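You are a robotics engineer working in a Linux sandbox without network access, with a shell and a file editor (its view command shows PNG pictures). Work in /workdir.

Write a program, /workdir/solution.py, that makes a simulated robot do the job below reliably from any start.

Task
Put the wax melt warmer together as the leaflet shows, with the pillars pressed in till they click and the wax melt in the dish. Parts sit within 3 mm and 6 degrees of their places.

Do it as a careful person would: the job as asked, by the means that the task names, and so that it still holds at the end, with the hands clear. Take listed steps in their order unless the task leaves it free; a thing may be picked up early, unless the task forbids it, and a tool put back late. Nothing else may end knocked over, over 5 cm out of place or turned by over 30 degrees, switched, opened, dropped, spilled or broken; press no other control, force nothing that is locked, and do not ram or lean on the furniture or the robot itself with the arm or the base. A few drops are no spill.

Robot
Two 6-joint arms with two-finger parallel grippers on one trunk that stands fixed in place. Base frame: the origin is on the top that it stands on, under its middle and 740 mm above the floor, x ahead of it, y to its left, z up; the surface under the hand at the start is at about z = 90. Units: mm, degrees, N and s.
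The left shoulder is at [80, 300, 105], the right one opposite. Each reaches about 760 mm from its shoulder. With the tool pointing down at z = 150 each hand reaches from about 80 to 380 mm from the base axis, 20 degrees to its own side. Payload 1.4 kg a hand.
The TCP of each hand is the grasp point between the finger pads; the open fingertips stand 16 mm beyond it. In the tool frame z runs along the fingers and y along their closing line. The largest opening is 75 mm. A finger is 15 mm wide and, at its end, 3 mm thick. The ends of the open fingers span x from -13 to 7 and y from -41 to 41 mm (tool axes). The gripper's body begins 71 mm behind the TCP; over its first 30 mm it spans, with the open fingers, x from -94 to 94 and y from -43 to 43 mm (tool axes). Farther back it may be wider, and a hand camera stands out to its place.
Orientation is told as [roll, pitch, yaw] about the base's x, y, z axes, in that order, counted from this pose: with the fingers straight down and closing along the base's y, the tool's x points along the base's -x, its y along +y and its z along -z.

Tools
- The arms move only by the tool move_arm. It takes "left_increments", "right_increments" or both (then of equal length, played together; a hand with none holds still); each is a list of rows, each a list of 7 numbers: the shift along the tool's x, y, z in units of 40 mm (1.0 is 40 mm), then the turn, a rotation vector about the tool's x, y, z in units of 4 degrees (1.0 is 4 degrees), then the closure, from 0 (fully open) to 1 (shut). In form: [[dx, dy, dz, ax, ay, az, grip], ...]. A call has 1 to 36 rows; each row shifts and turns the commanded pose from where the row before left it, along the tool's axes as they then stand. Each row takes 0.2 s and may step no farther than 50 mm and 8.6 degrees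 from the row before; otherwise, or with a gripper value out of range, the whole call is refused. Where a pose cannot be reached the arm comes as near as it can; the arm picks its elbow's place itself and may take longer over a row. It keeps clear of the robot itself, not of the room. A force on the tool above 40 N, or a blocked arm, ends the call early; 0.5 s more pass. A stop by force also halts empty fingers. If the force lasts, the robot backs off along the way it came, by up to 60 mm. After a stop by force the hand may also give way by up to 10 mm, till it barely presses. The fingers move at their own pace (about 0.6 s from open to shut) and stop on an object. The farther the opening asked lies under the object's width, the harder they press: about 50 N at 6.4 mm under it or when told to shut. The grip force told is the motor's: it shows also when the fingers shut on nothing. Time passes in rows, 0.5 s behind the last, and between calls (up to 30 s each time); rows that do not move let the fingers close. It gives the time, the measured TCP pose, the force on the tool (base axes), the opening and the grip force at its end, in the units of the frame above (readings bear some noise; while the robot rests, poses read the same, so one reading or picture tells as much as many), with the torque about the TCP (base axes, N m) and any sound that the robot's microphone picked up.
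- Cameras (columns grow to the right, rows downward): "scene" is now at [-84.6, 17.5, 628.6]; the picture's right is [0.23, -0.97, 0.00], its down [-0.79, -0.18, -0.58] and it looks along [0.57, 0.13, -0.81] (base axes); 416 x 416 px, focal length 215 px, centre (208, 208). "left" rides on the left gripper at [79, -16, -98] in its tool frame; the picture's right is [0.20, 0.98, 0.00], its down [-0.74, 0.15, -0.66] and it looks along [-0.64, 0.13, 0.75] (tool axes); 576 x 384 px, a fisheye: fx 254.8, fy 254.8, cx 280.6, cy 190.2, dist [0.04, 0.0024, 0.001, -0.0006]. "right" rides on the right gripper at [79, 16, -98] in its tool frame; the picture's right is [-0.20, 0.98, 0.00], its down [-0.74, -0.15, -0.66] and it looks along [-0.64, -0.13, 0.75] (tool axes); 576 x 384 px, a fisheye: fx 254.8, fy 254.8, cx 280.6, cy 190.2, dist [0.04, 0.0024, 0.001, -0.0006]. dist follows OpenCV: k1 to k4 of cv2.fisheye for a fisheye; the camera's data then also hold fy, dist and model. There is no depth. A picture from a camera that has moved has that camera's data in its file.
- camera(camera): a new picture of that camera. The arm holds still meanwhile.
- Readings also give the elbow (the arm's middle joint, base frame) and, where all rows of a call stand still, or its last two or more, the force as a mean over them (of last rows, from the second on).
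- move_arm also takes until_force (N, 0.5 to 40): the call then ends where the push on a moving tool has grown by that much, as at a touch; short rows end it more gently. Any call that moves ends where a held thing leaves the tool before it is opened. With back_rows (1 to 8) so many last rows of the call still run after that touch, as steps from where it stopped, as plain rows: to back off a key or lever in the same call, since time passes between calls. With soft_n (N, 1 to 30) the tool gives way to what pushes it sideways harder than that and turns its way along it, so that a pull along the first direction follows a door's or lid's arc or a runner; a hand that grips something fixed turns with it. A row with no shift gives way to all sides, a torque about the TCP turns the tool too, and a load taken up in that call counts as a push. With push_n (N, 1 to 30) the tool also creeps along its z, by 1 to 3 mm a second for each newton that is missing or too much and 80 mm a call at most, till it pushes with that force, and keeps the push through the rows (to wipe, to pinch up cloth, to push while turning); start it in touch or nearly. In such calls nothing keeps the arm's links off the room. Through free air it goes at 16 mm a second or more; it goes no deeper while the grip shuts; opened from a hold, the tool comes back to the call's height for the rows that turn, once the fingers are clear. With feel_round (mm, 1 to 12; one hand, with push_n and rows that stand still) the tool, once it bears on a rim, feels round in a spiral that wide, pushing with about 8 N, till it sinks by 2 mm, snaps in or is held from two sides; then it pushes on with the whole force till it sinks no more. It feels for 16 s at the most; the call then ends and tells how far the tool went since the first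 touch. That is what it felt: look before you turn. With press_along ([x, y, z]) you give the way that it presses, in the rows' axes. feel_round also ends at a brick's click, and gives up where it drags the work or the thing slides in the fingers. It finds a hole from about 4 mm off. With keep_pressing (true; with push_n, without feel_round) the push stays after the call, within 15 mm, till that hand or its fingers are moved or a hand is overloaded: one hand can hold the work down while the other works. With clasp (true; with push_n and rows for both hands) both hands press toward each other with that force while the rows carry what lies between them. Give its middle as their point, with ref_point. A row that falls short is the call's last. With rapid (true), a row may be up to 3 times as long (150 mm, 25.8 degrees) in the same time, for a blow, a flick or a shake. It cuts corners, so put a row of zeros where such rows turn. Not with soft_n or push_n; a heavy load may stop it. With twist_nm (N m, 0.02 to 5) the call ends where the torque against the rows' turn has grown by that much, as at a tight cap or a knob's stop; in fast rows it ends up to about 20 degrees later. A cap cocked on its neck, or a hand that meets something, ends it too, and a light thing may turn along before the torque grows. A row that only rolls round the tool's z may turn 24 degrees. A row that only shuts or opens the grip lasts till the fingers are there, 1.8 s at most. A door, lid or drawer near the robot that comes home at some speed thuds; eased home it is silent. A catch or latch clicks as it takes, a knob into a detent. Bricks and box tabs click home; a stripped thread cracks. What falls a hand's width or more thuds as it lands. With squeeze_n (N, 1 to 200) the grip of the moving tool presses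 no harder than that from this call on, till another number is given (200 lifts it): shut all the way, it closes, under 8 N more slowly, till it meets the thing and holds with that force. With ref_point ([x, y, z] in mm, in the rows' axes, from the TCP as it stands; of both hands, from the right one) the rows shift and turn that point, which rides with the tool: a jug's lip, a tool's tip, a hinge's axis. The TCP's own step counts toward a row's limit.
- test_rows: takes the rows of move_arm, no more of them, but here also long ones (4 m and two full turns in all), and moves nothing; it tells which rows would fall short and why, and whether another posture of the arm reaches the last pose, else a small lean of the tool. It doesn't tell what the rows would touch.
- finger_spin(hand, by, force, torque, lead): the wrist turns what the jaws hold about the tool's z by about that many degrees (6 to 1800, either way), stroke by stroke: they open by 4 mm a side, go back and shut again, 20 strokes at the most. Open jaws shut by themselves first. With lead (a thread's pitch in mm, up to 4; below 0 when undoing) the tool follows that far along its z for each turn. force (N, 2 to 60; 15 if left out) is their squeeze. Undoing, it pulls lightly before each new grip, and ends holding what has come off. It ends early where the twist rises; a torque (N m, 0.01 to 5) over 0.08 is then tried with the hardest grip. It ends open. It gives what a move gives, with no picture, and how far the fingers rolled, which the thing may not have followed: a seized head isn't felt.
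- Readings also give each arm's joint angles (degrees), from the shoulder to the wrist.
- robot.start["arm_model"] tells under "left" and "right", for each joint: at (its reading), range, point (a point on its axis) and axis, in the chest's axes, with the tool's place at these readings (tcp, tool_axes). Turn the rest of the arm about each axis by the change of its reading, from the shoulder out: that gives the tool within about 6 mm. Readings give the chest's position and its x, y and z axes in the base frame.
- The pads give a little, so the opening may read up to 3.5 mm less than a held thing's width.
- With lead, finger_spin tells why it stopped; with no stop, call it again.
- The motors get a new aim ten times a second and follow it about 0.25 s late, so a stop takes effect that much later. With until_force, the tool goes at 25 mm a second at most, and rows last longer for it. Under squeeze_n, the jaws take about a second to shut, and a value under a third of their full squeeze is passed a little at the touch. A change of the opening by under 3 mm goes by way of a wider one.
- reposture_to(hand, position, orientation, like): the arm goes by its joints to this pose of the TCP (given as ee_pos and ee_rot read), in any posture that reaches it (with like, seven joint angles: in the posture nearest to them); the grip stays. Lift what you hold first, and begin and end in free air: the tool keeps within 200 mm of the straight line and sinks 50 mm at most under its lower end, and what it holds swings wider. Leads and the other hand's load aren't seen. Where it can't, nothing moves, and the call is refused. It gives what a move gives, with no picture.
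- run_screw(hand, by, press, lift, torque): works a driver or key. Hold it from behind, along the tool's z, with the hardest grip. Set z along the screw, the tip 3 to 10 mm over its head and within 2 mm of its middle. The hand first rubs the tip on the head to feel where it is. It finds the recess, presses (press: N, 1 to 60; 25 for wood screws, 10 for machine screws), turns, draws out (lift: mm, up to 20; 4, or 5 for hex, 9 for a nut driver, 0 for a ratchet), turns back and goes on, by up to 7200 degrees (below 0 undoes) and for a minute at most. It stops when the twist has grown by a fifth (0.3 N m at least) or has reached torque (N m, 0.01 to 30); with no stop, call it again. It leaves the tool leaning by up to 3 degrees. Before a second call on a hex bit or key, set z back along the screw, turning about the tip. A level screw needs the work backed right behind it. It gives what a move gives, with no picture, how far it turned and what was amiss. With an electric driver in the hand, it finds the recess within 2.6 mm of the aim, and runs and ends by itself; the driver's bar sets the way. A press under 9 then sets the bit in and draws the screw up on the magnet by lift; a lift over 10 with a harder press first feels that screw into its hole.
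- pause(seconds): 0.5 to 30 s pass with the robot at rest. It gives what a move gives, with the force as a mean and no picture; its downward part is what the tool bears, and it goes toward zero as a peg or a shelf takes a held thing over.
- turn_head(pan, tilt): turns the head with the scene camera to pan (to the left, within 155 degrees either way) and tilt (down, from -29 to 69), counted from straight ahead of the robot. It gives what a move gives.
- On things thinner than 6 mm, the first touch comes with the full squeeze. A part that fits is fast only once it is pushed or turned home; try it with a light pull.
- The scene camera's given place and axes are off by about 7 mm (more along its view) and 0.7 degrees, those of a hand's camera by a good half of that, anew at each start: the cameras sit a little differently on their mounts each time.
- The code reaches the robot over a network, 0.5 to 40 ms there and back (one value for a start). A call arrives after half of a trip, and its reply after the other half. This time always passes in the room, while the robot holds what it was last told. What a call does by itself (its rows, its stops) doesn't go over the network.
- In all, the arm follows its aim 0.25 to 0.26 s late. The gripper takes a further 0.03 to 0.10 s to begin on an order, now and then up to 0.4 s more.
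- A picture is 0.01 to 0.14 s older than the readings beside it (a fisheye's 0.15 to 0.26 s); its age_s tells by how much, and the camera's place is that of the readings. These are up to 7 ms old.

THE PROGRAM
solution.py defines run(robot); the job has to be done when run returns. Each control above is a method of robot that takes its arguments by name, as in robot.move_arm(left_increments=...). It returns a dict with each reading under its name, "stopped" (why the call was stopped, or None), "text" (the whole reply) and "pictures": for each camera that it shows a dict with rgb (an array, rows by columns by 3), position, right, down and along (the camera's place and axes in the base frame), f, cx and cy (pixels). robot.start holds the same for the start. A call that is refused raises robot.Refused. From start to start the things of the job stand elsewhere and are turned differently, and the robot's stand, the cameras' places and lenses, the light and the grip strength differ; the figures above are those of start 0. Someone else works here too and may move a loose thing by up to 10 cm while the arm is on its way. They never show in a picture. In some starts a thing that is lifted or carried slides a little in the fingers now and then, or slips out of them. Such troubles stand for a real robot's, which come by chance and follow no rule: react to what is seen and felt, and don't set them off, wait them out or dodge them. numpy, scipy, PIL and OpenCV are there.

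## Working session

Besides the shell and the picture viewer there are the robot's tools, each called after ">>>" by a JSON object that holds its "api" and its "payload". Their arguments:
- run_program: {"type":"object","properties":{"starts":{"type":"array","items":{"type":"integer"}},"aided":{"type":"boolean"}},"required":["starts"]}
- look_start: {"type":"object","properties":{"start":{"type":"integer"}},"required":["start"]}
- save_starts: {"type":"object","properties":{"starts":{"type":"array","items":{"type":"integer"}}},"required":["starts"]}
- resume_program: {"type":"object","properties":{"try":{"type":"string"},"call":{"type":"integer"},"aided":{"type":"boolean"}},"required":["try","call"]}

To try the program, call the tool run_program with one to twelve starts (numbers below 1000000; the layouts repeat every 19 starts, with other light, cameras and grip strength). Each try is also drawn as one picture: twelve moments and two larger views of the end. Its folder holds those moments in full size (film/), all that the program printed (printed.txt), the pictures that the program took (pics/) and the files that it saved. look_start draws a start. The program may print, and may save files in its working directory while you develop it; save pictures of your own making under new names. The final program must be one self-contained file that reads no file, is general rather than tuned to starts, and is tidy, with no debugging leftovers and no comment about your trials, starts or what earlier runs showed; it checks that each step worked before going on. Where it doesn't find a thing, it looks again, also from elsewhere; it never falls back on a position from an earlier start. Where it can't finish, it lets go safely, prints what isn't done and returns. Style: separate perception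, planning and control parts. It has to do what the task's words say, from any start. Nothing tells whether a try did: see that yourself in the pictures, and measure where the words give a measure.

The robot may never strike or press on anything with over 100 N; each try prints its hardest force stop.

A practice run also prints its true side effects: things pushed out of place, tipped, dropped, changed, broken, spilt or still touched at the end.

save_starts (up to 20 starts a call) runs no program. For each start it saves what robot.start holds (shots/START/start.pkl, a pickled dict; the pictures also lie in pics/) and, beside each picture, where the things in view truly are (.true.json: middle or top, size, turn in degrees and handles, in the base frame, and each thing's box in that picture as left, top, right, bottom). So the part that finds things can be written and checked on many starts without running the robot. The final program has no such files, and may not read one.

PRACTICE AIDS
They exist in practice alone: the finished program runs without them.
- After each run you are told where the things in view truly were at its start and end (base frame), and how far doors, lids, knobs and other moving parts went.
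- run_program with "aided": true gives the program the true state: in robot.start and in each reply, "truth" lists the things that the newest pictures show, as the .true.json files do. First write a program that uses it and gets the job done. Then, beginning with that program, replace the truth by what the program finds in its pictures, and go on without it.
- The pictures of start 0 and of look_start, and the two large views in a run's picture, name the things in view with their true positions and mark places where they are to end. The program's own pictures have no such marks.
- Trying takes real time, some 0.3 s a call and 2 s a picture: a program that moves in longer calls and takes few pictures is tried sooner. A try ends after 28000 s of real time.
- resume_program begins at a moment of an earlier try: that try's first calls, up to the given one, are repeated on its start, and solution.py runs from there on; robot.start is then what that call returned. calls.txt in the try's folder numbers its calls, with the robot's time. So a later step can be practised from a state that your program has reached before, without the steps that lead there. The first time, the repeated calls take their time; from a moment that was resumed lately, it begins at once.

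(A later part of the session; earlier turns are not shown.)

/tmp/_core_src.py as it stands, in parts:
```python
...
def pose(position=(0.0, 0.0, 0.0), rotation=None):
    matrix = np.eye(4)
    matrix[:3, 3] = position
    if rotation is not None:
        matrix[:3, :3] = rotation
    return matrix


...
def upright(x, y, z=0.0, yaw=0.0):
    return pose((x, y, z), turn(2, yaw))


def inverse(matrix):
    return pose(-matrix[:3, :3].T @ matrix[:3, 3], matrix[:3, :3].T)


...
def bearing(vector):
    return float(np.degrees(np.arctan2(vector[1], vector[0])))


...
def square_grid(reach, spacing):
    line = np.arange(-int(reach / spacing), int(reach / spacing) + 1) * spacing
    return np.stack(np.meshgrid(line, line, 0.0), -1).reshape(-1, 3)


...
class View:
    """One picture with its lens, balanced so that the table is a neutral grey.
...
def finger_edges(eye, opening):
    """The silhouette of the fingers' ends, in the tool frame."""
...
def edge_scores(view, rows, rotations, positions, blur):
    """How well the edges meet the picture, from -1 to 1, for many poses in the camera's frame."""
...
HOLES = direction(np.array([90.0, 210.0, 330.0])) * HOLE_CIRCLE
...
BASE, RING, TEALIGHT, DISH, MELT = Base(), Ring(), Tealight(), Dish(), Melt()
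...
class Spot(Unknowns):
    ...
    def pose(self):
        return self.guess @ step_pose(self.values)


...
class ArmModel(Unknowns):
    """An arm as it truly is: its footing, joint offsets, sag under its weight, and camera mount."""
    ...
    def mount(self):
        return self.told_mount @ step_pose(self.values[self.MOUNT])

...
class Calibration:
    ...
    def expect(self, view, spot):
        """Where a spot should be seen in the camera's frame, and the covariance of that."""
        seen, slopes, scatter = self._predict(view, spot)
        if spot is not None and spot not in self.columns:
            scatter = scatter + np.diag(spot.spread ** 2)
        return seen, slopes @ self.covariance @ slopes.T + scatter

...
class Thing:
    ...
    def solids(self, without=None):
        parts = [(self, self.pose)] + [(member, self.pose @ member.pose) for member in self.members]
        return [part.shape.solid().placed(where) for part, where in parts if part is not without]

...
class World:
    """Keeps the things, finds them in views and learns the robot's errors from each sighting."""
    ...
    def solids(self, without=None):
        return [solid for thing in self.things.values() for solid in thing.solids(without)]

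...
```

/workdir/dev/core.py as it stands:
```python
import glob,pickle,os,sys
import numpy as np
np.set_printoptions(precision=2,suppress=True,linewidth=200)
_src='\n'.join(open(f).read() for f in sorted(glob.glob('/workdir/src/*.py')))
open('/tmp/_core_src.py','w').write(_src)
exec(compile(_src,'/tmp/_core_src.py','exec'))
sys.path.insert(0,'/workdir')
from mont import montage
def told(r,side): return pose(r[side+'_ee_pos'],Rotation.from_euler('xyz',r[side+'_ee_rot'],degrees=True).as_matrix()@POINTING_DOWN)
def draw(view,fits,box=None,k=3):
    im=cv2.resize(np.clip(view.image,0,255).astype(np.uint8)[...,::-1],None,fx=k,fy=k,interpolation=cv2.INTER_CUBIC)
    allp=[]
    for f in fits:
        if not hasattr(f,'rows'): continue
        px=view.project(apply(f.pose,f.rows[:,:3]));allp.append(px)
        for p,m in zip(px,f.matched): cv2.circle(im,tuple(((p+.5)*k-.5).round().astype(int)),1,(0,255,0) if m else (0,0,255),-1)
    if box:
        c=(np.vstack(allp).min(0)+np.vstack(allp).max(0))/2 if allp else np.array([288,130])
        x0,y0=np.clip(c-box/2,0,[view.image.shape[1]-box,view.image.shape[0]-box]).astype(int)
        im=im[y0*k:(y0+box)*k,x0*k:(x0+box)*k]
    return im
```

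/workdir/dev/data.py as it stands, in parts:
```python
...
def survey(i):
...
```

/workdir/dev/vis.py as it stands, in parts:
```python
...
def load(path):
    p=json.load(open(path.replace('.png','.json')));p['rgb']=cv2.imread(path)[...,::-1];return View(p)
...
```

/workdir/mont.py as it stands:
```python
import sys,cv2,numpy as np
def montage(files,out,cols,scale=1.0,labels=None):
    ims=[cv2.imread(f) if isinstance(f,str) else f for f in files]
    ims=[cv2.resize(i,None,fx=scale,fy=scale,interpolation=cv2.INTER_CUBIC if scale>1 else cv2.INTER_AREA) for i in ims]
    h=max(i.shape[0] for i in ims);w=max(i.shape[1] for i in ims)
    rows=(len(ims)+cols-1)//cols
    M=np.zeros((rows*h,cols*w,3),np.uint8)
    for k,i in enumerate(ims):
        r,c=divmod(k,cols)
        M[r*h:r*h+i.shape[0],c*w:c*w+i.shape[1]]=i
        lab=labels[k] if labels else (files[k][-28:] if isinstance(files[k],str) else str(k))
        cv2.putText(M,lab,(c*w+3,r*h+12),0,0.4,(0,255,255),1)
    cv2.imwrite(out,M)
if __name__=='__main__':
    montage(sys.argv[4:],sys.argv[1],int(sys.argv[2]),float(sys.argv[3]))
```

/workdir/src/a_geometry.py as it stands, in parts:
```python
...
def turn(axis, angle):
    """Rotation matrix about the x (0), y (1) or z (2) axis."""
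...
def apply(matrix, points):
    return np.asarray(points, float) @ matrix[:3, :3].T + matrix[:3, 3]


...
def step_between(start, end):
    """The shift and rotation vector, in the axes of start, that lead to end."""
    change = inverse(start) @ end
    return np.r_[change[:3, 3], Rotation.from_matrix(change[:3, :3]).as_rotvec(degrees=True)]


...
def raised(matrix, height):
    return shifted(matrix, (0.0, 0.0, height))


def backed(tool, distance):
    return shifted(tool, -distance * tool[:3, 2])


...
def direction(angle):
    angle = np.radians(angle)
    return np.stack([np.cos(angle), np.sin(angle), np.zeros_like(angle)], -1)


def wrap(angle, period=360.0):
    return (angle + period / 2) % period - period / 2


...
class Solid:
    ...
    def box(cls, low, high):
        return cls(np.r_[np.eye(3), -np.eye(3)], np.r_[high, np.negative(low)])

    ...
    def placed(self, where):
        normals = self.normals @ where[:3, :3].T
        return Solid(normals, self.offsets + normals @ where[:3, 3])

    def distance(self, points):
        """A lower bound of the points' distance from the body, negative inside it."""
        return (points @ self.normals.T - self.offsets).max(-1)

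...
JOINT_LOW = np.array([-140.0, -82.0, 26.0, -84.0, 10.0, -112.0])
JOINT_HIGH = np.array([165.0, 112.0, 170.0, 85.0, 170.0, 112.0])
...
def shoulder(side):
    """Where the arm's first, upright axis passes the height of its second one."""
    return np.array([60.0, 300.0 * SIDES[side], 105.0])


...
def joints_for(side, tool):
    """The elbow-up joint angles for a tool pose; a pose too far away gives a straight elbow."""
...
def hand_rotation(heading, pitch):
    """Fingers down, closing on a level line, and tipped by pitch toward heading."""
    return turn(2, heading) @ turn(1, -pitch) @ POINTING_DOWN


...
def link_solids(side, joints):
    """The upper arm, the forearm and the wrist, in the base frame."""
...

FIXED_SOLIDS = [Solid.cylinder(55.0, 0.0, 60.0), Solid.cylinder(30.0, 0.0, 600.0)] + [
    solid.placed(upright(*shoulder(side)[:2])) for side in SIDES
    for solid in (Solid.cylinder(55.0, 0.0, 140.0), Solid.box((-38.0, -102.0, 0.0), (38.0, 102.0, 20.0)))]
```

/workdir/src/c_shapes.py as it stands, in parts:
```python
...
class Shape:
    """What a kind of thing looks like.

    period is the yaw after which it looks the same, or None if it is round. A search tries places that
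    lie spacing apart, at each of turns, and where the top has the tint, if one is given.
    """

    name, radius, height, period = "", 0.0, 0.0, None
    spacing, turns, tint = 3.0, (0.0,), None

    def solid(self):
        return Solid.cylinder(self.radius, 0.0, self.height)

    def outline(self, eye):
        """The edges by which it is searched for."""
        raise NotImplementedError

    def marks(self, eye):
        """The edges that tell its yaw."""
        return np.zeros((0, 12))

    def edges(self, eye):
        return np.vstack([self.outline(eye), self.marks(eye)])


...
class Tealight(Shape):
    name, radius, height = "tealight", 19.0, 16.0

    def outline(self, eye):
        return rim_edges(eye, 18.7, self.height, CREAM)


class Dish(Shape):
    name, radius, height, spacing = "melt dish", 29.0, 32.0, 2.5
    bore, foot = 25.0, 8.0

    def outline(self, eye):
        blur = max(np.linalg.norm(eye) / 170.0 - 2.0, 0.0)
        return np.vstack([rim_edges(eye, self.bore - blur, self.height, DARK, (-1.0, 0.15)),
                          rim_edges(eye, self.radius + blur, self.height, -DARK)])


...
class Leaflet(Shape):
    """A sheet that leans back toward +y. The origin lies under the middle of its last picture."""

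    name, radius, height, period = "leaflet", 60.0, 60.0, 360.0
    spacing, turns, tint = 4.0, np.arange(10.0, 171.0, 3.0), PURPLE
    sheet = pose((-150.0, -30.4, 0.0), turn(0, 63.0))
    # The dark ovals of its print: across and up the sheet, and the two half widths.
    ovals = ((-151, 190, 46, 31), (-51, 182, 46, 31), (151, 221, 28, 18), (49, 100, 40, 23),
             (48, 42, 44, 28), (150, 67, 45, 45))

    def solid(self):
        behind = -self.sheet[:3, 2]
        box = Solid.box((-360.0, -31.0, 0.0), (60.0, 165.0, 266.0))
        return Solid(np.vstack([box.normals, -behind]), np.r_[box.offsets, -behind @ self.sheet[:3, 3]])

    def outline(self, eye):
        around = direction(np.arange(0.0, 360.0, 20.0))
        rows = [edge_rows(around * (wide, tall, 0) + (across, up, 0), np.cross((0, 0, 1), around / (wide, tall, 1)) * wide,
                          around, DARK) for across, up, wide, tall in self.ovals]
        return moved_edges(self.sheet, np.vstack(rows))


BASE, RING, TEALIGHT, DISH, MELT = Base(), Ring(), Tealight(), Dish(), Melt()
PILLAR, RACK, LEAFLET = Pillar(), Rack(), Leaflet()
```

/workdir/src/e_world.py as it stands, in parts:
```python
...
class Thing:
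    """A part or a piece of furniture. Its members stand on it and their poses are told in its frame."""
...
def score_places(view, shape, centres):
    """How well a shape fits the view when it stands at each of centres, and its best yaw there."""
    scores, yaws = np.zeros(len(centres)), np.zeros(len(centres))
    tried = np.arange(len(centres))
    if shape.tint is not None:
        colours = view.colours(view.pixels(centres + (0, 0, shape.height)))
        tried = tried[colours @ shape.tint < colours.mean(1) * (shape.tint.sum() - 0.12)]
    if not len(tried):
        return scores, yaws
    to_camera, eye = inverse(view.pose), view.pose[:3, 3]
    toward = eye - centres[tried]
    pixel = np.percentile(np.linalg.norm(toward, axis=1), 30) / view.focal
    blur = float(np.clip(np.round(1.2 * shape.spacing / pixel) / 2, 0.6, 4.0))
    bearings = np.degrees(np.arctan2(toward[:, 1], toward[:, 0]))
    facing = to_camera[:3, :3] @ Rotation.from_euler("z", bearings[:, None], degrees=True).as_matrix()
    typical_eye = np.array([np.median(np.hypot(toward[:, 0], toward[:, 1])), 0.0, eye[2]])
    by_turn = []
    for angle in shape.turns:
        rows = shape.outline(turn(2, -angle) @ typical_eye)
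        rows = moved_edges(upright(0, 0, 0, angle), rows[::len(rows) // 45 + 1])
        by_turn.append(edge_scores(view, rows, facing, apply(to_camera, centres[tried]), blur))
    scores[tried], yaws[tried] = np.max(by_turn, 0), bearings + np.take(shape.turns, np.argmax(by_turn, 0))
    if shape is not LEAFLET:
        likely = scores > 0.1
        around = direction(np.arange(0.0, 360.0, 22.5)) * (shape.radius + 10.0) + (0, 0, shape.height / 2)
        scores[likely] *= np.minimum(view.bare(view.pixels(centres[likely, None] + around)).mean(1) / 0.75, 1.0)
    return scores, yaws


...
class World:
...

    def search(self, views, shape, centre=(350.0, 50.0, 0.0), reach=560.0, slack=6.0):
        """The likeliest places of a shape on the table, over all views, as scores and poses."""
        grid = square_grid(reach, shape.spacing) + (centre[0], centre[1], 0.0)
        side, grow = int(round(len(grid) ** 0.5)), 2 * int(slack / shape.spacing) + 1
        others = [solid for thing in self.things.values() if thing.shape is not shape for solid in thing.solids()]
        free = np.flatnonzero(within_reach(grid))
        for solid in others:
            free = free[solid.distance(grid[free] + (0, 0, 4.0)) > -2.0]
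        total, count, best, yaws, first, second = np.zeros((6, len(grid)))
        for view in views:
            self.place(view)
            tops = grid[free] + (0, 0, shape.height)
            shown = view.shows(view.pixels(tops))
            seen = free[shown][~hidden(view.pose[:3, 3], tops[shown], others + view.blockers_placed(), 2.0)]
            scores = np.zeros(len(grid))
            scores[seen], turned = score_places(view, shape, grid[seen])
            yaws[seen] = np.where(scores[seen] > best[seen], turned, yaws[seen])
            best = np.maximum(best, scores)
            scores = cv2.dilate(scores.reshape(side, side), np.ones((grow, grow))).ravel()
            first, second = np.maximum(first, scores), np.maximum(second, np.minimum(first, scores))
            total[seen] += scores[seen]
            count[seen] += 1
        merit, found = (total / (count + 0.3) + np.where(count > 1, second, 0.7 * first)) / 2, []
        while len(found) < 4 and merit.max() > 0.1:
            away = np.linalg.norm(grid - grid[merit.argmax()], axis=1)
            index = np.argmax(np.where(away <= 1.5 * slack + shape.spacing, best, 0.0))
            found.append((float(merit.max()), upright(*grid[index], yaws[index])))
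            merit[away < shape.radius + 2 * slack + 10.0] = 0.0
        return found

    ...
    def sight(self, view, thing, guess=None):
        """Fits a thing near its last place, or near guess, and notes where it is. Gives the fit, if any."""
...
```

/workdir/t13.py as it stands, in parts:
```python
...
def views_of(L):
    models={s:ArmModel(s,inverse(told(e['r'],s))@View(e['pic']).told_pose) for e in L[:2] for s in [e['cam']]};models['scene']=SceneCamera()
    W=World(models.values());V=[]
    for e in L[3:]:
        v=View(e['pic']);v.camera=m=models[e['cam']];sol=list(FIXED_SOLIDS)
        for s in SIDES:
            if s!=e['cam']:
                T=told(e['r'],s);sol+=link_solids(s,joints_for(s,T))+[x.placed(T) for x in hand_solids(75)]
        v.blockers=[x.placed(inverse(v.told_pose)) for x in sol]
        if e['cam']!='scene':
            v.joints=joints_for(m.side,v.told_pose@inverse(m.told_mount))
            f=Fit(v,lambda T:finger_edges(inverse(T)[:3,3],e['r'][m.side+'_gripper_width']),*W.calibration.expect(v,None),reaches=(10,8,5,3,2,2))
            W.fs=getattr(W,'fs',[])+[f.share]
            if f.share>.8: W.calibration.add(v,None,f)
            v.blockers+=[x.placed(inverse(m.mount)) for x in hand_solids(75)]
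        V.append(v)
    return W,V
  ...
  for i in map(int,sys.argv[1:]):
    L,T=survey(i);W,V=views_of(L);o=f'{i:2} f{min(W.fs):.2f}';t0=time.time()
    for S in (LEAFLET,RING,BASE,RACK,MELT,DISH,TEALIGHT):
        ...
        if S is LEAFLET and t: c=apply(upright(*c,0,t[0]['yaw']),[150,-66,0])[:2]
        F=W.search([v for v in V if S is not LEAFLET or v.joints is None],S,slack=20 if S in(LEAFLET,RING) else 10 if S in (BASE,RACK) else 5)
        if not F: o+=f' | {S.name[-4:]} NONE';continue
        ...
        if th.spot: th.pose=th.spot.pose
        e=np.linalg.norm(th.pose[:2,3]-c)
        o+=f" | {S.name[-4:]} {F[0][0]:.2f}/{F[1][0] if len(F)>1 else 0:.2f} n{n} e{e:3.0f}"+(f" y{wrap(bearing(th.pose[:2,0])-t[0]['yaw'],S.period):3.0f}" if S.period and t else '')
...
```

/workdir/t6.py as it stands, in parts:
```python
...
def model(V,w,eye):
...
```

```bash
cd /workdir && python3 - <<'EOF'
p='src/e_world.py';s=open(p).read()
s=s.replace("np.round(1.2 * shape.spacing / pixel) / 2","np.round(1.2 * max(shape.spacing, shape.lever / 25.0) / pixel) / 2")
s=s.replace('''    def search(self, views''','''    def sight_fingers(self, view, opening):
        """Learns from the open fingers in a view how the camera sits on its hand."""
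        expected, covariance = self.calibration.expect(view, None)
        rows = finger_edges(inverse(expected)[:3, 3], opening)
        places = np.vstack([square_grid(10.0, 1.25) + (0, 0, depth) for depth in range(-15, 16, 3)]) + expected[:3, 3]
        scores = edge_scores(view, rows, np.broadcast_to(expected[:3, :3], (len(places), 3, 3)), places, 2.5)
        fit = Fit(view, lambda where: rows, expected, covariance, pose(places[scores.argmax()], expected[:3, :3]))
        if fit.share > 0.8 and fit.surprise < self.MOST_SURPRISE:
            self.calibration.add(view, None, fit)

    def discover(self, views, shape, **region):
        """Searches the views for a shape and keeps the first find that bears a closer fit."""
        for merit, where in self.search(views, shape, **region):
            if merit < shape.least_merit:
                break
            thing = self.things.get(shape) or Thing(shape, where)
            if shape is RACK and shape not in self.things:
                thing.members = [Thing(PILLAR, slot) for slot in RACK.slots]
            if thing.period == 360.0 and shape is not LEAFLET or len(shape.turns) == 1:
                where = upright(where[0, 3], where[1, 3], 0.0, bearing(thing.pose[:2, 0]))
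            found = False
            for view in sorted(views, key=lambda view: np.linalg.norm(view.pose[:3, 3] - where[:3, 3])):
                found = self.sight(view, thing, None if found else where) is not None or found
            if found:
                self.things[shape], thing.pose = thing, thing.spot.pose if len(views) > 1 else thing.pose
                return thing
        return None

    def search(self, views''')
open(p,'w').write(s)
p='src/c_shapes.py';s=open(p).read()
s=s.replace('''    spacing, turns, tint = 3.0, (0.0,), None
''','''    spacing, turns, tint, lever, least_merit = 3.0, (0.0,), None, 0.0, 0.4
''')
s=s.replace('''    spacing, turns, tint = 4.0, np.arange(10.0, 171.0, 3.0), PURPLE
''','''    spacing, turns, tint, lever = 4.0, np.arange(10.0, 171.0, 2.0), PURPLE, 200.0
''')
s=s.replace('''    bore, foot = 25.0, 8.0
''','''    bore, foot, least_merit = 25.0, 8.0, 0.27
''')
s=s.replace('''    name, radius, height = "tealight", 19.0, 16.0
''','''    name, radius, height, least_merit = "tealight", 19.0, 16.0, 0.52
''')
open(p,'w').write(s)
p='t13.py';s=open(p).read()
a=s.index("            f=Fit(v,");b=s.index("            v.blockers+=")
s=s[:a]+"            W.sight_fingers(v,e['r'][m.side+'_gripper_width'])\n"+s[b:]
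s=s.replace("f{min(W.fs):.2f}","f{len(W.calibration.sightings)}")
a=s.index("        F=W.search");b=s.index("        e=np.linalg")
s=s[:a]+"""        so=W.search
        def spy(*a,**k):
            global F;F=so(*a,**k);return F
        W.search=spy;n=len(W.calibration.sightings)
        th=W.discover([v for v in V if S is not LEAFLET or v.joints is None],S,slack=20 if S is RING else 10 if S in (BASE,RACK) else 5)
        W.search=so;n=len(W.calibration.sightings)-n
        if not th: o+=f' | {S.name[-4:]} NONE {F[0][0] if F else 0:.2f}';continue
"""+s[b:]
open(p,'w').write(s)
EOF
export OMP_NUM_THREADS=1; (python3 t13.py 0 1 2 3 4 5 6 7 8 > v/o1.txt 2>&1 & python3 t13.py 9 10 11 12 13 14 15 16 17 18 > v/o2.txt 2>&1; wait); cat v/o1.txt v/o2.txt
```

```text
 0 f5 | flet NONE 0.21 | ring 0.82/0.33 n4 e  5 y  1 | base 0.63/0.30 n4 e  7 y  1 | rack 0.60/0.36 n7 e  9 y  2 | melt 0.72/0.22 n7 e  9 | dish 0.52/0.27 n2 e  6 | ight 0.80/0.47 n6 e 12 25s
 1 f5 | flet 0.73/0.17 n2 e 23 y  0 | ring 0.82/0.32 n6 e 11 y -1 | base NONE 0.31 | rack 0.67/0.33 n7 e 12 y -1 | melt 0.58/0.00 n6 e 13 | dish 0.59/0.21 n3 e  8 | ight 0.86/0.49 n6 e 11 22s
 2 f5 | flet 0.70/0.18 n2 e 27 y -0 | ring 0.80/0.39 n6 e  3 y  1 | base 0.68/0.32 n7 e  7 y  1 | rack 0.66/0.30 n7 e 12 y  2 | melt 0.72/0.00 n3 e 10 | dish 0.60/0.23 n4 e  9 | ight 0.80/0.38 n5 e 11 23s
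 3 f5 | flet 0.78/0.18 n2 e 20 y -1 | ring 0.84/0.37 n6 e  8 y -0 | base 0.73/0.31 n7 e  9 y  0 | rack 0.65/0.25 n6 e  9 y  1 | melt 0.66/0.00 n3 e  7 | dish 0.63/0.23 n4 e  9 | ight 0.78/0.42 n3 e 11 22s
 4 f5 | flet 0.77/0.21 n2 e 11 y -1 | ring 0.82/0.38 n6 e  6 y  2 | base 0.63/0.31 n7 e 16 y  2 | rack 0.68/0.33 n7 e 18 y  2 | melt 0.71/0.00 n7 e 17 | dish 0.57/0.25 n7 e 13 | ight 0.85/0.47 n4 e 19 24s
 5 f5 | flet NONE 0.17 | ring 0.73/0.38 n4 e  2 y -0 | base 0.72/0.33 n7 e  4 y -0 | rack 0.70/0.37 n7 e  8 y -0 | melt 0.72/0.00 n5 e  5 | dish 0.66/0.23 n4 e  6 | ight 0.76/0.44 n4 e  5 24s
 6 f5 | flet NONE 0.22 | ring 0.84/0.52 n4 e  5 y -2 | base 0.76/0.23 n4 e 15 y -2 | rack 0.62/0.25 n7 e 12 y -1 | melt 0.72/0.58 n6 e 17 | dish 0.57/0.26 n4 e  9 | ight 0.80/0.45 n6 e 13 24s
 7 f5 | flet 0.76/0.23 n2 e 27 y -1 | ring 0.85/0.37 n6 e  1 y -0 | base 0.74/0.31 n7 e  1 y  0 | rack 0.67/0.27 n7 e  2 y  1 | melt 0.57/0.00 n1 e  2 | dish 0.55/0.20 n4 e  3 | ight 0.83/0.35 n6 e  2 23s
 8 f5 | flet NONE 0.22 | ring 0.74/0.38 n6 e  3 y -1 | base 0.72/0.34 n6 e  4 y -0 | rack 0.65/0.35 n7 e  2 y -0 | melt 0.68/0.11 n6 e  4 | dish 0.56/0.30 n4 e  4 | ight 0.87/0.45 n5 e  2 25s
 9 f5 | flet NONE 0.17 | ring 0.80/0.35 n6 e  7 y  2 | base 0.69/0.27 n6 e 11 y  1 | rack 0.65/0.30 n7 e 13 y  2 | melt 0.68/0.00 n7 e 11 | dish 0.55/0.25 n4 e 11 | ight 0.84/0.43 n7 e  9 25s
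10 f5 | flet NONE 0.14 | ring 0.62/0.36 n4 e  8 y  1 | base 0.64/0.26 n6 e  7 y -0 | rack 0.53/0.23 n7 e  6 y  0 | melt 0.74/0.00 n4 e  4 | dish 0.55/0.27 n3 e  4 | ight 0.84/0.47 n7 e  4 25s
11 f5 | flet 0.79/0.21 n2 e  8 y -1 | ring 0.81/0.37 n4 e  6 y -1 | base 0.56/0.23 n4 e  4 y -1 | rack 0.61/0.24 n7 e  7 y -1 | melt 0.71/0.00 n2 e  6 | dish 0.48/0.19 n4 e  4 | ight 0.84/0.29 n6 e  5 21s
12 f5 | flet 0.79/0.19 n2 e 20 y  0 | ring 0.78/0.37 n6 e  7 y -1 | base 0.64/0.35 n7 e  8 y -0 | rack 0.65/0.34 n7 e 11 y  0 | melt 0.70/0.00 n6 e 10 | dish 0.73/0.24 n4 e  8 | ight 0.82/0.42 n7 e  8 23s
13 f5 | flet 0.73/0.20 n2 e 13 y -0 | ring 0.83/0.33 n5 e  4 y -0 | base 0.58/0.28 n6 e  6 y  1 | rack 0.54/0.29 n7 e  8 y  2 | melt 0.66/0.00 n7 e  8 | dish 0.31/0.23 n4 e  4 | ight 0.77/0.49 n6 e  2 22s
14 f5 | flet 0.73/0.26 n2 e 19 y -0 | ring 0.82/0.37 n7 e 10 y -0 | base 0.68/0.26 n5 e 14 y  0 | rack 0.68/0.29 n7 e 13 y  0 | melt 0.72/0.00 n7 e 13 | dish 0.67/0.19 n4 e 10 | ight 0.85/0.39 n6 e 14 22s
15 f5 | flet NONE 0.24 | ring 0.77/0.33 n7 e  7 y -1 | base 0.76/0.29 n4 e  8 y -0 | rack 0.65/0.37 n6 e  6 y  0 | melt 0.72/0.30 n6 e  5 | dish 0.56/0.24 n3 e  7 | ight 0.83/0.37 n4 e  5 25s
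16 f5 | flet NONE 0.14 | ring 0.79/0.38 n4 e  5 y  0 | base 0.71/0.27 n7 e  6 y  0 | rack 0.67/0.27 n7 e  5 y  1 | melt 0.73/0.00 n7 e  7 | dish 0.65/0.24 n4 e  6 | ight 0.79/0.42 n6 e  7 25s
17 f5 | flet NONE 0.17 | ring 0.80/0.38 n4 e 13 y  1 | base 0.64/0.35 n6 e  9 y  2 | rack 0.57/0.26 n6 e 17 y -1 | melt 0.72/0.44 n5 e  8 | dish 0.41/0.25 n6 e 11 | ight 0.79/0.37 n2 e  7 25s
18 f5 | flet 0.75/0.23 n2 e593 | ring 0.76/0.40 n6 e  5 y -1 | base 0.75/0.32 n7 e  3 y -1 | rack 0.61/0.34 n6 e  3 y -0 | melt 0.74/0.00 n4 e  3 | dish 0.53/0.18 n6 e  5 | ight 0.57/0.39 n2 e  2 21s
```

```bash
cd /workdir && sed -i 's/Solid.cylinder(30.0, 0.0, 600.0)/Solid.cylinder(30.0, 0.0, 250.0)/' src/a_geometry.py && cat > src/f_planning.py <<'EOF'


# ======================================================================================
# Planning: grips, postures and routes
# ======================================================================================

class Grip:
    """How a part is taken and set down.

    width: of what the fingers close on; opening: before they close; tips: the fingertips' height over the
    part's underside; aside: how far the part's middle lies from the fingers; lift: what draws it out of
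    where it stands; entry: how deep it goes into its seat; headroom: the height over the seat at which
    it arrives.
    """

    def __init__(self, width, opening, tips, squeeze, entry, aside=0.0, lift=16.0, headroom=30.0):
        self.width, self.opening, self.tips, self.squeeze = width, opening, tips, squeeze
        self.entry, self.aside, self.lift, self.headroom = entry, aside, lift, headroom

    def tool(self, part, heading, pitch, side=1.0):
        """The tool's pose on a part that stands upright at a pose."""
        rotation = hand_rotation(heading, pitch)
        height = self.tips + np.max(FINGERTIP @ -rotation[2])
        level = part[:3, :3] @ turn(2, -bearing(part[:2, 0]))
        return pose(part[:3, 3], level) @ pose((0, 0, height) - side * self.aside * rotation[:, 1], rotation)


FINGERTIP = np.array([[7.0, 0.0, 17.0], [-6.0, 0.0, 15.0]])
GRIPS = {
    TEALIGHT: Grip(38.0, 62.0, 6.8, 14.0, 5.0, headroom=22.0),
    PILLAR: Grip(15.0, 40.0, 61.0, 60.0, 11.0, lift=22.0, headroom=36.0),
    RING: Grip(30.0, 50.0, 1.3, 45.0, 9.0, aside=39.2, headroom=24.0),
    DISH: Grip(58.0, 75.0, 13.0, 22.0, 9.0, headroom=24.0),
    MELT: Grip(28.0, 52.0, 8.0, 12.0, 22.0, headroom=36.0),
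}
APPROACH = 45.0


def box_points(low, high, spacing):
    """Points on the surface of a box."""
    lines = [np.linspace(a, b, int((b - a) / spacing) + 2) for a, b in zip(low, high)]
    points = np.stack(np.meshgrid(*lines), -1).reshape(-1, 3)
    return points[((points == low) | (points == high)).any(1)]


def shape_points(shape):
    """Points on the surface of a round part."""
    count = int(np.clip(shape.radius * 0.7, 8, 32))
    around = direction(np.arange(count) * 360.0 / count)
    return np.vstack([around * radius + (0, 0, height) for radius in np.arange(shape.radius, 5.0, -14.0)
                      for height in np.linspace(0.0, shape.height, int(shape.height / 14) + 2)])


def finger_points(opening):
    points = []
    for depth in (16.0, 8.0, -2.0, -12.0, -22.0, -34.0, -46.0, -58.0):
        rear, thick = -17.5 + 0.81 * depth, 7.2 - 0.3 * depth
        across = [(x, 0.0) for x in np.linspace(rear, 8.0, int((8.0 - rear) / 12) + 2)] + [(8.0, thick), (rear / 2, thick / 2)]
        points += [(x, sign * (opening / 2 + y), depth) for x, y in across for sign in (-1, 1)]
    return np.array(points)


class Planner:
    """Chooses postures and routes for one arm that keep its hand and load clear of everything."""

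    PITCHES = (5.0, 10.0, 15.0, 20.0, 25.0, 30.0, 35.0, 40.0, 45.0, 50.0)
    TWISTS = np.arange(-90.0, 91.0, 15.0)
    LEAST_ROOM, AMPLE_ROOM = 3.0, 22.0

    def __init__(self, model, obstacles, opening, load=None):
        """load is the shape of what the hand holds, with its pose in the tool frame."""
        self.model, self.side, self.obstacles = model, model.side, obstacles
        camera = box_points((-14.0,) * 3, (14.0,) * 3, 14.0) + model.mount[:3, 3]
        bracket = np.linspace(model.mount[:3, 3], (10.0, 0.0, -130.0), 6)
        self.body = np.vstack([box_points((-94.0, -66.0, -100.0), (14.0, 66.0, -60.0), 17.0),
                               box_points((-80.0, -38.0, -230.0), (-8.0, 38.0, -120.0), 38.0), camera, bracket])
        self.points = np.vstack([self.body, finger_points(opening)]
                                + ([apply(load[1], shape_points(load[0]))] if load else []))

    def azimuth(self, point):
        return bearing(point[:2] - shoulder(self.side)[:2])

    def radius(self, point):
        return float(np.linalg.norm(point[:2] - shoulder(self.side)[:2]))

    def reaches(self, tool, margin=0.0):
        joints = self.model.joints(tool)
        return bool(np.all(joints > JOINT_LOW + margin) and np.all(joints < JOINT_HIGH - margin))

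    def room(self, tool, over_table=False):
        """The least distance between the hand with its load and anything else."""
        points = apply(tool, self.points)
        room = (points if over_table else points[:len(self.body)])[:, 2].min()
        joints = joints_for(self.side, tool)
        for solid in self.obstacles + link_solids(self.side, joints)[:1]:
            if solid.distance(tool[:3, 3]) < 200.0:
                room = min(room, solid.distance(points).min())
        return float(room)

    def posture_cost(self, tools):
        """How awkward it is to work at the first of these poses and to pass through the others."""
        if not all(self.reaches(tool, 1.0) for tool in tools):
            return np.inf
        room = min(self.room(tool) for tool in tools)
        if room < self.LEAST_ROOM:
            return np.inf
        joints = self.model.joints(tools[0])
        return ((joints[5] / 55.0) ** 2 + (max(self.AMPLE_ROOM - room, 0.0) / 7.0) ** 2
                + (max(50.0 - joints[2], 0.0) / 12.0) ** 2 + (max(joints[2] - 150.0, 0.0) / 12.0) ** 2
                + (self.radius(tools[0][:3, 3]) / 400.0) ** 2)

    def taking_cost(self, grip, tool):
        return self.posture_cost([tool, backed(tool, APPROACH), raised(tool, grip.lift)])

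    def best_setting(self, grip, held, seat, period):
        """The best tool pose, and its cost, that puts a held part on a seat that has a period of yaw."""
        tool = seat @ inverse(held)
        facing = self.azimuth(seat[:3, 3]) - bearing(np.cross(tool[:3, 1], (0, 0, 1)))
        turns = facing + self.TWISTS if period is None else np.arange(0.0, 360.0, period)
        tools = [seat @ upright(0, 0, 0, angle) @ inverse(held) for angle in turns]
        costs = [self.posture_cost([tool, raised(tool, grip.headroom), backed(raised(tool, 12.0), 30.0)])
                 for tool in tools]
        return tools[int(np.argmin(costs))], min(costs)

    def perch(self, tool, radius, height):
        """A pose in the same direction from the shoulder, tipped only as far as the height needs."""
        azimuth = self.azimuth(tool[:3, 3])
        position = shoulder(self.side) * (1, 1, 0) + radius * direction(azimuth) + (0, 0, height)
        for tip in (0.0, 5.0, -8.0, 10.0, -16.0, 15.0, 20.0, 25.0):
            perch = pose(position, turn(2, azimuth) @ turn(1, -tip) @ turn(2, -azimuth) @ tool[:3, :3])
            if self.reaches(perch, 1.0):
                return perch
        return None

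    def through(self, stations):
        """Poses in short steps along the joint-space legs between stations."""
        path = [stations[0]]
        for start, end in zip(stations, stations[1:]):
            first, last = self.model.joints(start), self.model.joints(end)
            step = step_between(start, end)
            count = int(max(np.linalg.norm(step[:3]) / 22.0, np.linalg.norm(step[3:]) / 5.0,
                            np.abs(last - first).max() / 7.0, abs(last[0] - first[0]) * self.radius(end[:3, 3]) / 1300.0)) + 1
            if np.abs(step).max() > 0.05:
                path += [self.model.tool(first + (last - first) * k / count) for k in range(1, count + 1)]
        return path

    def route(self, start, goal):
        """The best way to a goal: it swings at the smaller of the two reaches and rises only as needed."""
        ends = [(tool, self.radius(tool[:3, 3]), tool[2, 3]) for tool in (start, goal)]
        inner, low = min(end[1] for end in ends), min(end[2] for end in ends)
        swing = abs(wrap(self.azimuth(start[:3, 3]) - self.azimuth(goal[:3, 3])))
        options = [[start, goal]] if swing < 12.0 else []
        for radius, height in itertools.product({max(inner, 170.0), max(inner - 90.0, 170.0), 200.0},
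                                                (low, low + 30.0, low + 60.0, 165.0, 200.0, 235.0)):
            perches = [self.perch(tool, radius, height) for tool, _, _ in ends]
            rises = [self.perch(tool, own, height) if height > level + 5.0 else None for tool, own, level in ends]
            if height >= low and all(perch is not None for perch in perches):
                for first, last in itertools.product(*[[None] + [rise] * (rise is not None) for rise in rises]):
                    options.append([station for station in (start, first, *perches, last, goal) if station is not None])
        least = min(self.room(start, True) - 1.5, self.room(goal, True) - 1.5, self.LEAST_ROOM + 2.0)
        best, best_cost = None, np.inf
        for stations in sorted(options, key=self._length):
            cost = self._length(stations) / 60.0
            if cost >= best_cost:
                break
            path = self.through(stations)
            for tool in path[1:-1]:
                room = self.room(tool, True)
                cost += np.inf if room < least else (max(self.AMPLE_ROOM - room, 0.0) / 6.0) ** 2
                if cost >= best_cost:
                    break
            else:
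                best, best_cost = path, cost
        return best

    @staticmethod
    def _length(stations):
        return sum(np.linalg.norm(step_between(start, end) * (1, 1, 1, 2, 2, 2)) for start, end in zip(stations, stations[1:]))


def plan_transfer(model, pick_obstacles, seat_obstacles, shape, part, seat, pitches=Planner.PITCHES):
    """The best way for one arm to take a part and set it on a seat: its cost, heading, pitch and side."""
    grip, best = GRIPS[shape], (np.inf, None)
    taking = Planner(model, pick_obstacles, grip.opening)
    for pitch, side in itertools.product(pitches, (1.0, -1.0) if grip.aside else (1.0,)):
        tipping, setting_cost = ((pitch - 13.0) / 14.0) ** 2, None
        if tipping >= best[0]:
            continue
        for twist in sorted(taking.TWISTS, key=abs):
            heading = taking.azimuth(part[:3, 3]) + twist
            tool = grip.tool(part, heading, pitch, side)
            cost = tipping + (setting_cost if setting_cost and shape.period is None else 0.0)
            if cost + (twist / 80.0) ** 2 >= best[0] or (cost := tipping + taking.taking_cost(grip, tool)) >= best[0]:
                continue
            if seat is not None and (setting_cost is None or shape.period):
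                held = inverse(tool) @ part
                setting = Planner(model, seat_obstacles, grip.width + 10.0)
                setting_cost = setting.best_setting(grip, held, seat, shape.period)[1]
            best = min(best, (cost + (setting_cost or 0.0), (heading, pitch, side)), key=lambda option: option[0])
    return best
EOF
cat > t15.py <<'EOF'
import sys,time;sys.path.insert(0,'dev')
from core import *;from data import *
def world_of(i):
    L,T=survey(i)
    models={s:ArmModel(s,inverse(told(e['r'],s))@View(e['pic']).told_pose) for e in L[:2] for s in [e['cam']]}
    W=World(models.values())
    for S in (LEAFLET,RING,BASE,RACK,MELT,DISH,TEALIGHT):
        t=[t for t in T if t['name']==(S.name if S is not LEAFLET else 'warmer leaflet')]
        if not t: continue
        P=upright(*t[0]['centre'][:2],0,t[0]['yaw'])
        if S is LEAFLET:P=P@pose((150,-66,0))
        W.things[S]=Thing(S,P)
    W.things[RACK].members=[Thing(PILLAR,p) for p in RACK.slots]
    return W,models
if __name__=='__main__':
  for i in map(int,sys.argv[1:]):
    W,M=world_of(i);B=W.things[BASE];R=W.things[RACK];o=f'{i:2}';t0=time.time()
    for S,seat in [(TEALIGHT,pose((0,0,17)))]+[(PILLAR,None)]*3+[(RING,pose((0,0,100))),(DISH,pose((0,0,100))),(MELT,pose((0,0,111)))]:
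        opts=[]
        for s,m in M.items():
            if S is PILLAR:
                th=min(R.members,key=lambda p:np.linalg.norm((R.pose@p.pose)[:3,3]-shoulder(s)));part=R.pose@th.pose
                free=[pose(h+(0,0,11)) for h in HOLES if not any(np.allclose(x.pose[:2,3],h[:2]) for x in B.members)]
                seat=max(free,key=lambda p:np.linalg.norm((B.pose@p)[:3,3]-shoulder(s)))
            else: th=W.things[S];part=th.pose
            ob=W.solids(th)+FIXED_SOLIDS
            sob=[x for t in W.things.values() if t is not B for x in t.solids(th)]+FIXED_SOLIDS+[x.shape.solid().placed(B.pose@x.pose) for x in B.members if S is PILLAR]
            c,g=plan_transfer(m,ob,sob,S,part,B.pose@seat)
            opts.append((c,s,g,th,seat,part))
        c,s,g,th,seat,part=min(opts,key=lambda o:o[0])
        o+=f" | {S.name[-4:]} "+(f"{s[0]} c{c:4.1f} p{g[1]:2.0f} t{wrap(g[0]-bearing(part[:3,3]-shoulder(s))):3.0f}" if g else 'NONE')
        if S is PILLAR:R.members.remove(th)
        else: del W.things[S]
        B.members.append(Thing(S,seat))
    print(o,f'{time.time()-t0:.0f}s',flush=True)
EOF
export OMP_NUM_THREADS=1; (python3 t15.py 0 1 2 3 4 5 6 7 8 > v/o1.txt 2>&1 & python3 t15.py 9 10 11 12 13 14 15 16 17 18 > v/o2.txt 2>&1; wait); cat v/o1.txt v/o2.txt
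```

```text
 0 | ight l c 1.7 p10 t 15 | llar l c 3.8 p15 t-60 | llar l c 3.9 p10 t  0 | llar l c 2.0 p10 t  0 | ring l c 1.2 p10 t 30 | dish r c 4.6 p30 t 15 | melt l c 0.8 p15 t-15 2s
 1 | ight l c 3.0 p 5 t 60 | llar l c 2.6 p20 t 45 | llar l c 2.1 p20 t 45 | llar l c 1.3 p10 t  0 | ring l c 0.8 p15 t  0 | dish l c 1.0 p15 t  0 | melt l c 1.5 p15 t 15 2s
 2 | ight l c 1.0 p15 t  0 | llar l c 3.0 p20 t 60 | llar l c 3.3 p25 t 45 | llar l c 1.5 p15 t  0 | ring l c 1.5 p10 t 15 | dish l c 2.0 p15 t-15 | melt l c 0.8 p15 t  0 3s
 3 | ight l c 5.2 p30 t 15 | llar l c 2.6 p20 t 45 | llar l c 3.0 p20 t 45 | llar l c 1.7 p15 t  0 | ring l c 1.3 p10 t-30 | dish l c 1.9 p15 t  0 | melt l c 2.1 p15 t  0 2s
 4 | ight l c 0.5 p10 t  0 | llar l c 1.7 p20 t 30 | llar l c 2.1 p20 t 30 | llar l c 1.5 p10 t  0 | ring l c 0.8 p15 t  0 | dish l c 1.4 p15 t  0 | melt l c 1.4 p15 t  0 2s
 5 | ight l c 1.2 p15 t  0 | llar l c 2.1 p20 t 15 | llar l c 2.3 p20 t 15 | llar l c 2.2 p20 t  0 | ring l c 1.3 p15 t 15 | dish l c 2.1 p15 t  0 | melt l c 1.1 p15 t  0 2s
 6 | ight r c17.7 p50 t  0 | llar r c 7.8 p35 t  0 | llar r c 8.3 p40 t 30 | llar r c 7.6 p40 t  0 | ring r c 2.0 p15 t  0 | dish r c 2.5 p20 t  0 | melt NONE 2s
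 7 | ight l c 0.9 p15 t  0 | llar l c 3.0 p20 t 45 | llar l c 2.9 p20 t 45 | llar l c 2.4 p20 t  0 | ring l c 0.9 p15 t-15 | dish l c 1.7 p15 t  0 | melt l c 1.0 p10 t 15 2s
 8 | ight l c 3.5 p 5 t-75 | llar l c 2.4 p20 t 45 | llar l c 2.7 p20 t 45 | llar l c 1.3 p15 t  0 | ring l c 1.3 p15 t 15 | dish l c 2.2 p15 t  0 | melt l c 4.3 p30 t  0 3s
 9 | ight l c 1.8 p15 t 15 | llar l c 3.5 p20 t 45 | llar l c 3.1 p20 t 45 | llar l c 2.3 p20 t  0 | ring l c 1.0 p15 t  0 | dish l c 3.2 p25 t  0 | melt l c 2.5 p15 t-45 2s
10 | ight l c 0.9 p15 t  0 | llar l c 4.1 p15 t  0 | llar l c 3.9 p10 t  0 | llar l c 1.5 p10 t  0 | ring l c 1.4 p10 t 15 | dish r c 4.3 p30 t  0 | melt l c 0.6 p10 t  0 2s
11 | ight l c 1.4 p15 t-15 | llar l c 3.4 p 5 t 60 | llar l c 3.7 p 5 t 75 | llar l c 1.4 p15 t  0 | ring r c 1.1 p15 t  0 | dish r c 1.7 p15 t  0 | melt l c 1.5 p10 t 45 2s
12 | ight l c 1.0 p15 t  0 | llar l c 3.6 p20 t 60 | llar l c 3.3 p20 t 45 | llar l c 2.3 p20 t  0 | ring l c 1.0 p15 t 30 | dish l c 1.5 p15 t  0 | melt l c 1.7 p15 t-30 2s
13 | ight l c 0.9 p15 t  0 | llar l c 3.3 p20 t 60 | llar l c 2.9 p20 t 60 | llar l c 1.6 p10 t  0 | ring l c 0.8 p10 t  0 | dish l c 1.3 p15 t  0 | melt l c 2.0 p 5 t-45 2s
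14 | ight l c 3.1 p15 t 30 | llar l c 3.7 p25 t 30 | llar l c 3.0 p20 t 30 | llar l c 2.4 p15 t  0 | ring l c 2.6 p20 t-15 | dish l c 3.2 p20 t  0 | melt l c 3.1 p25 t 30 2s
15 | ight l c 1.6 p15 t  0 | llar l c 4.8 p25 t 60 | llar l c 4.4 p15 t-15 | llar l c 2.0 p15 t  0 | ring l c 1.5 p15 t  0 | dish r c 5.2 p30 t 60 | melt l c 1.8 p15 t  0 2s
16 | ight l c 3.1 p25 t  0 | llar l c 4.2 p25 t 60 | llar l c 4.1 p25 t 45 | llar l c 2.7 p20 t  0 | ring l c 1.7 p10 t 30 | dish l c 1.6 p15 t  0 | melt l c 1.5 p15 t  0 2s
17 | ight l c 1.4 p15 t  0 | llar r c 4.2 p30 t 30 | llar l c 4.2 p20 t-75 | llar l c 1.9 p15 t  0 | ring r c 1.5 p15 t  0 | dish r c 0.9 p15 t  0 | melt l c 1.4 p15 t  0 2s
18 | ight l c 1.0 p10 t  0 | llar l c 2.8 p20 t 30 | llar l c 2.6 p20 t 30 | llar l c 2.3 p20 t  0 | ring l c 1.2 p10 t 15 | dish l c 1.5 p15 t  0 | melt l c 1.0 p10 t  0 2s
```

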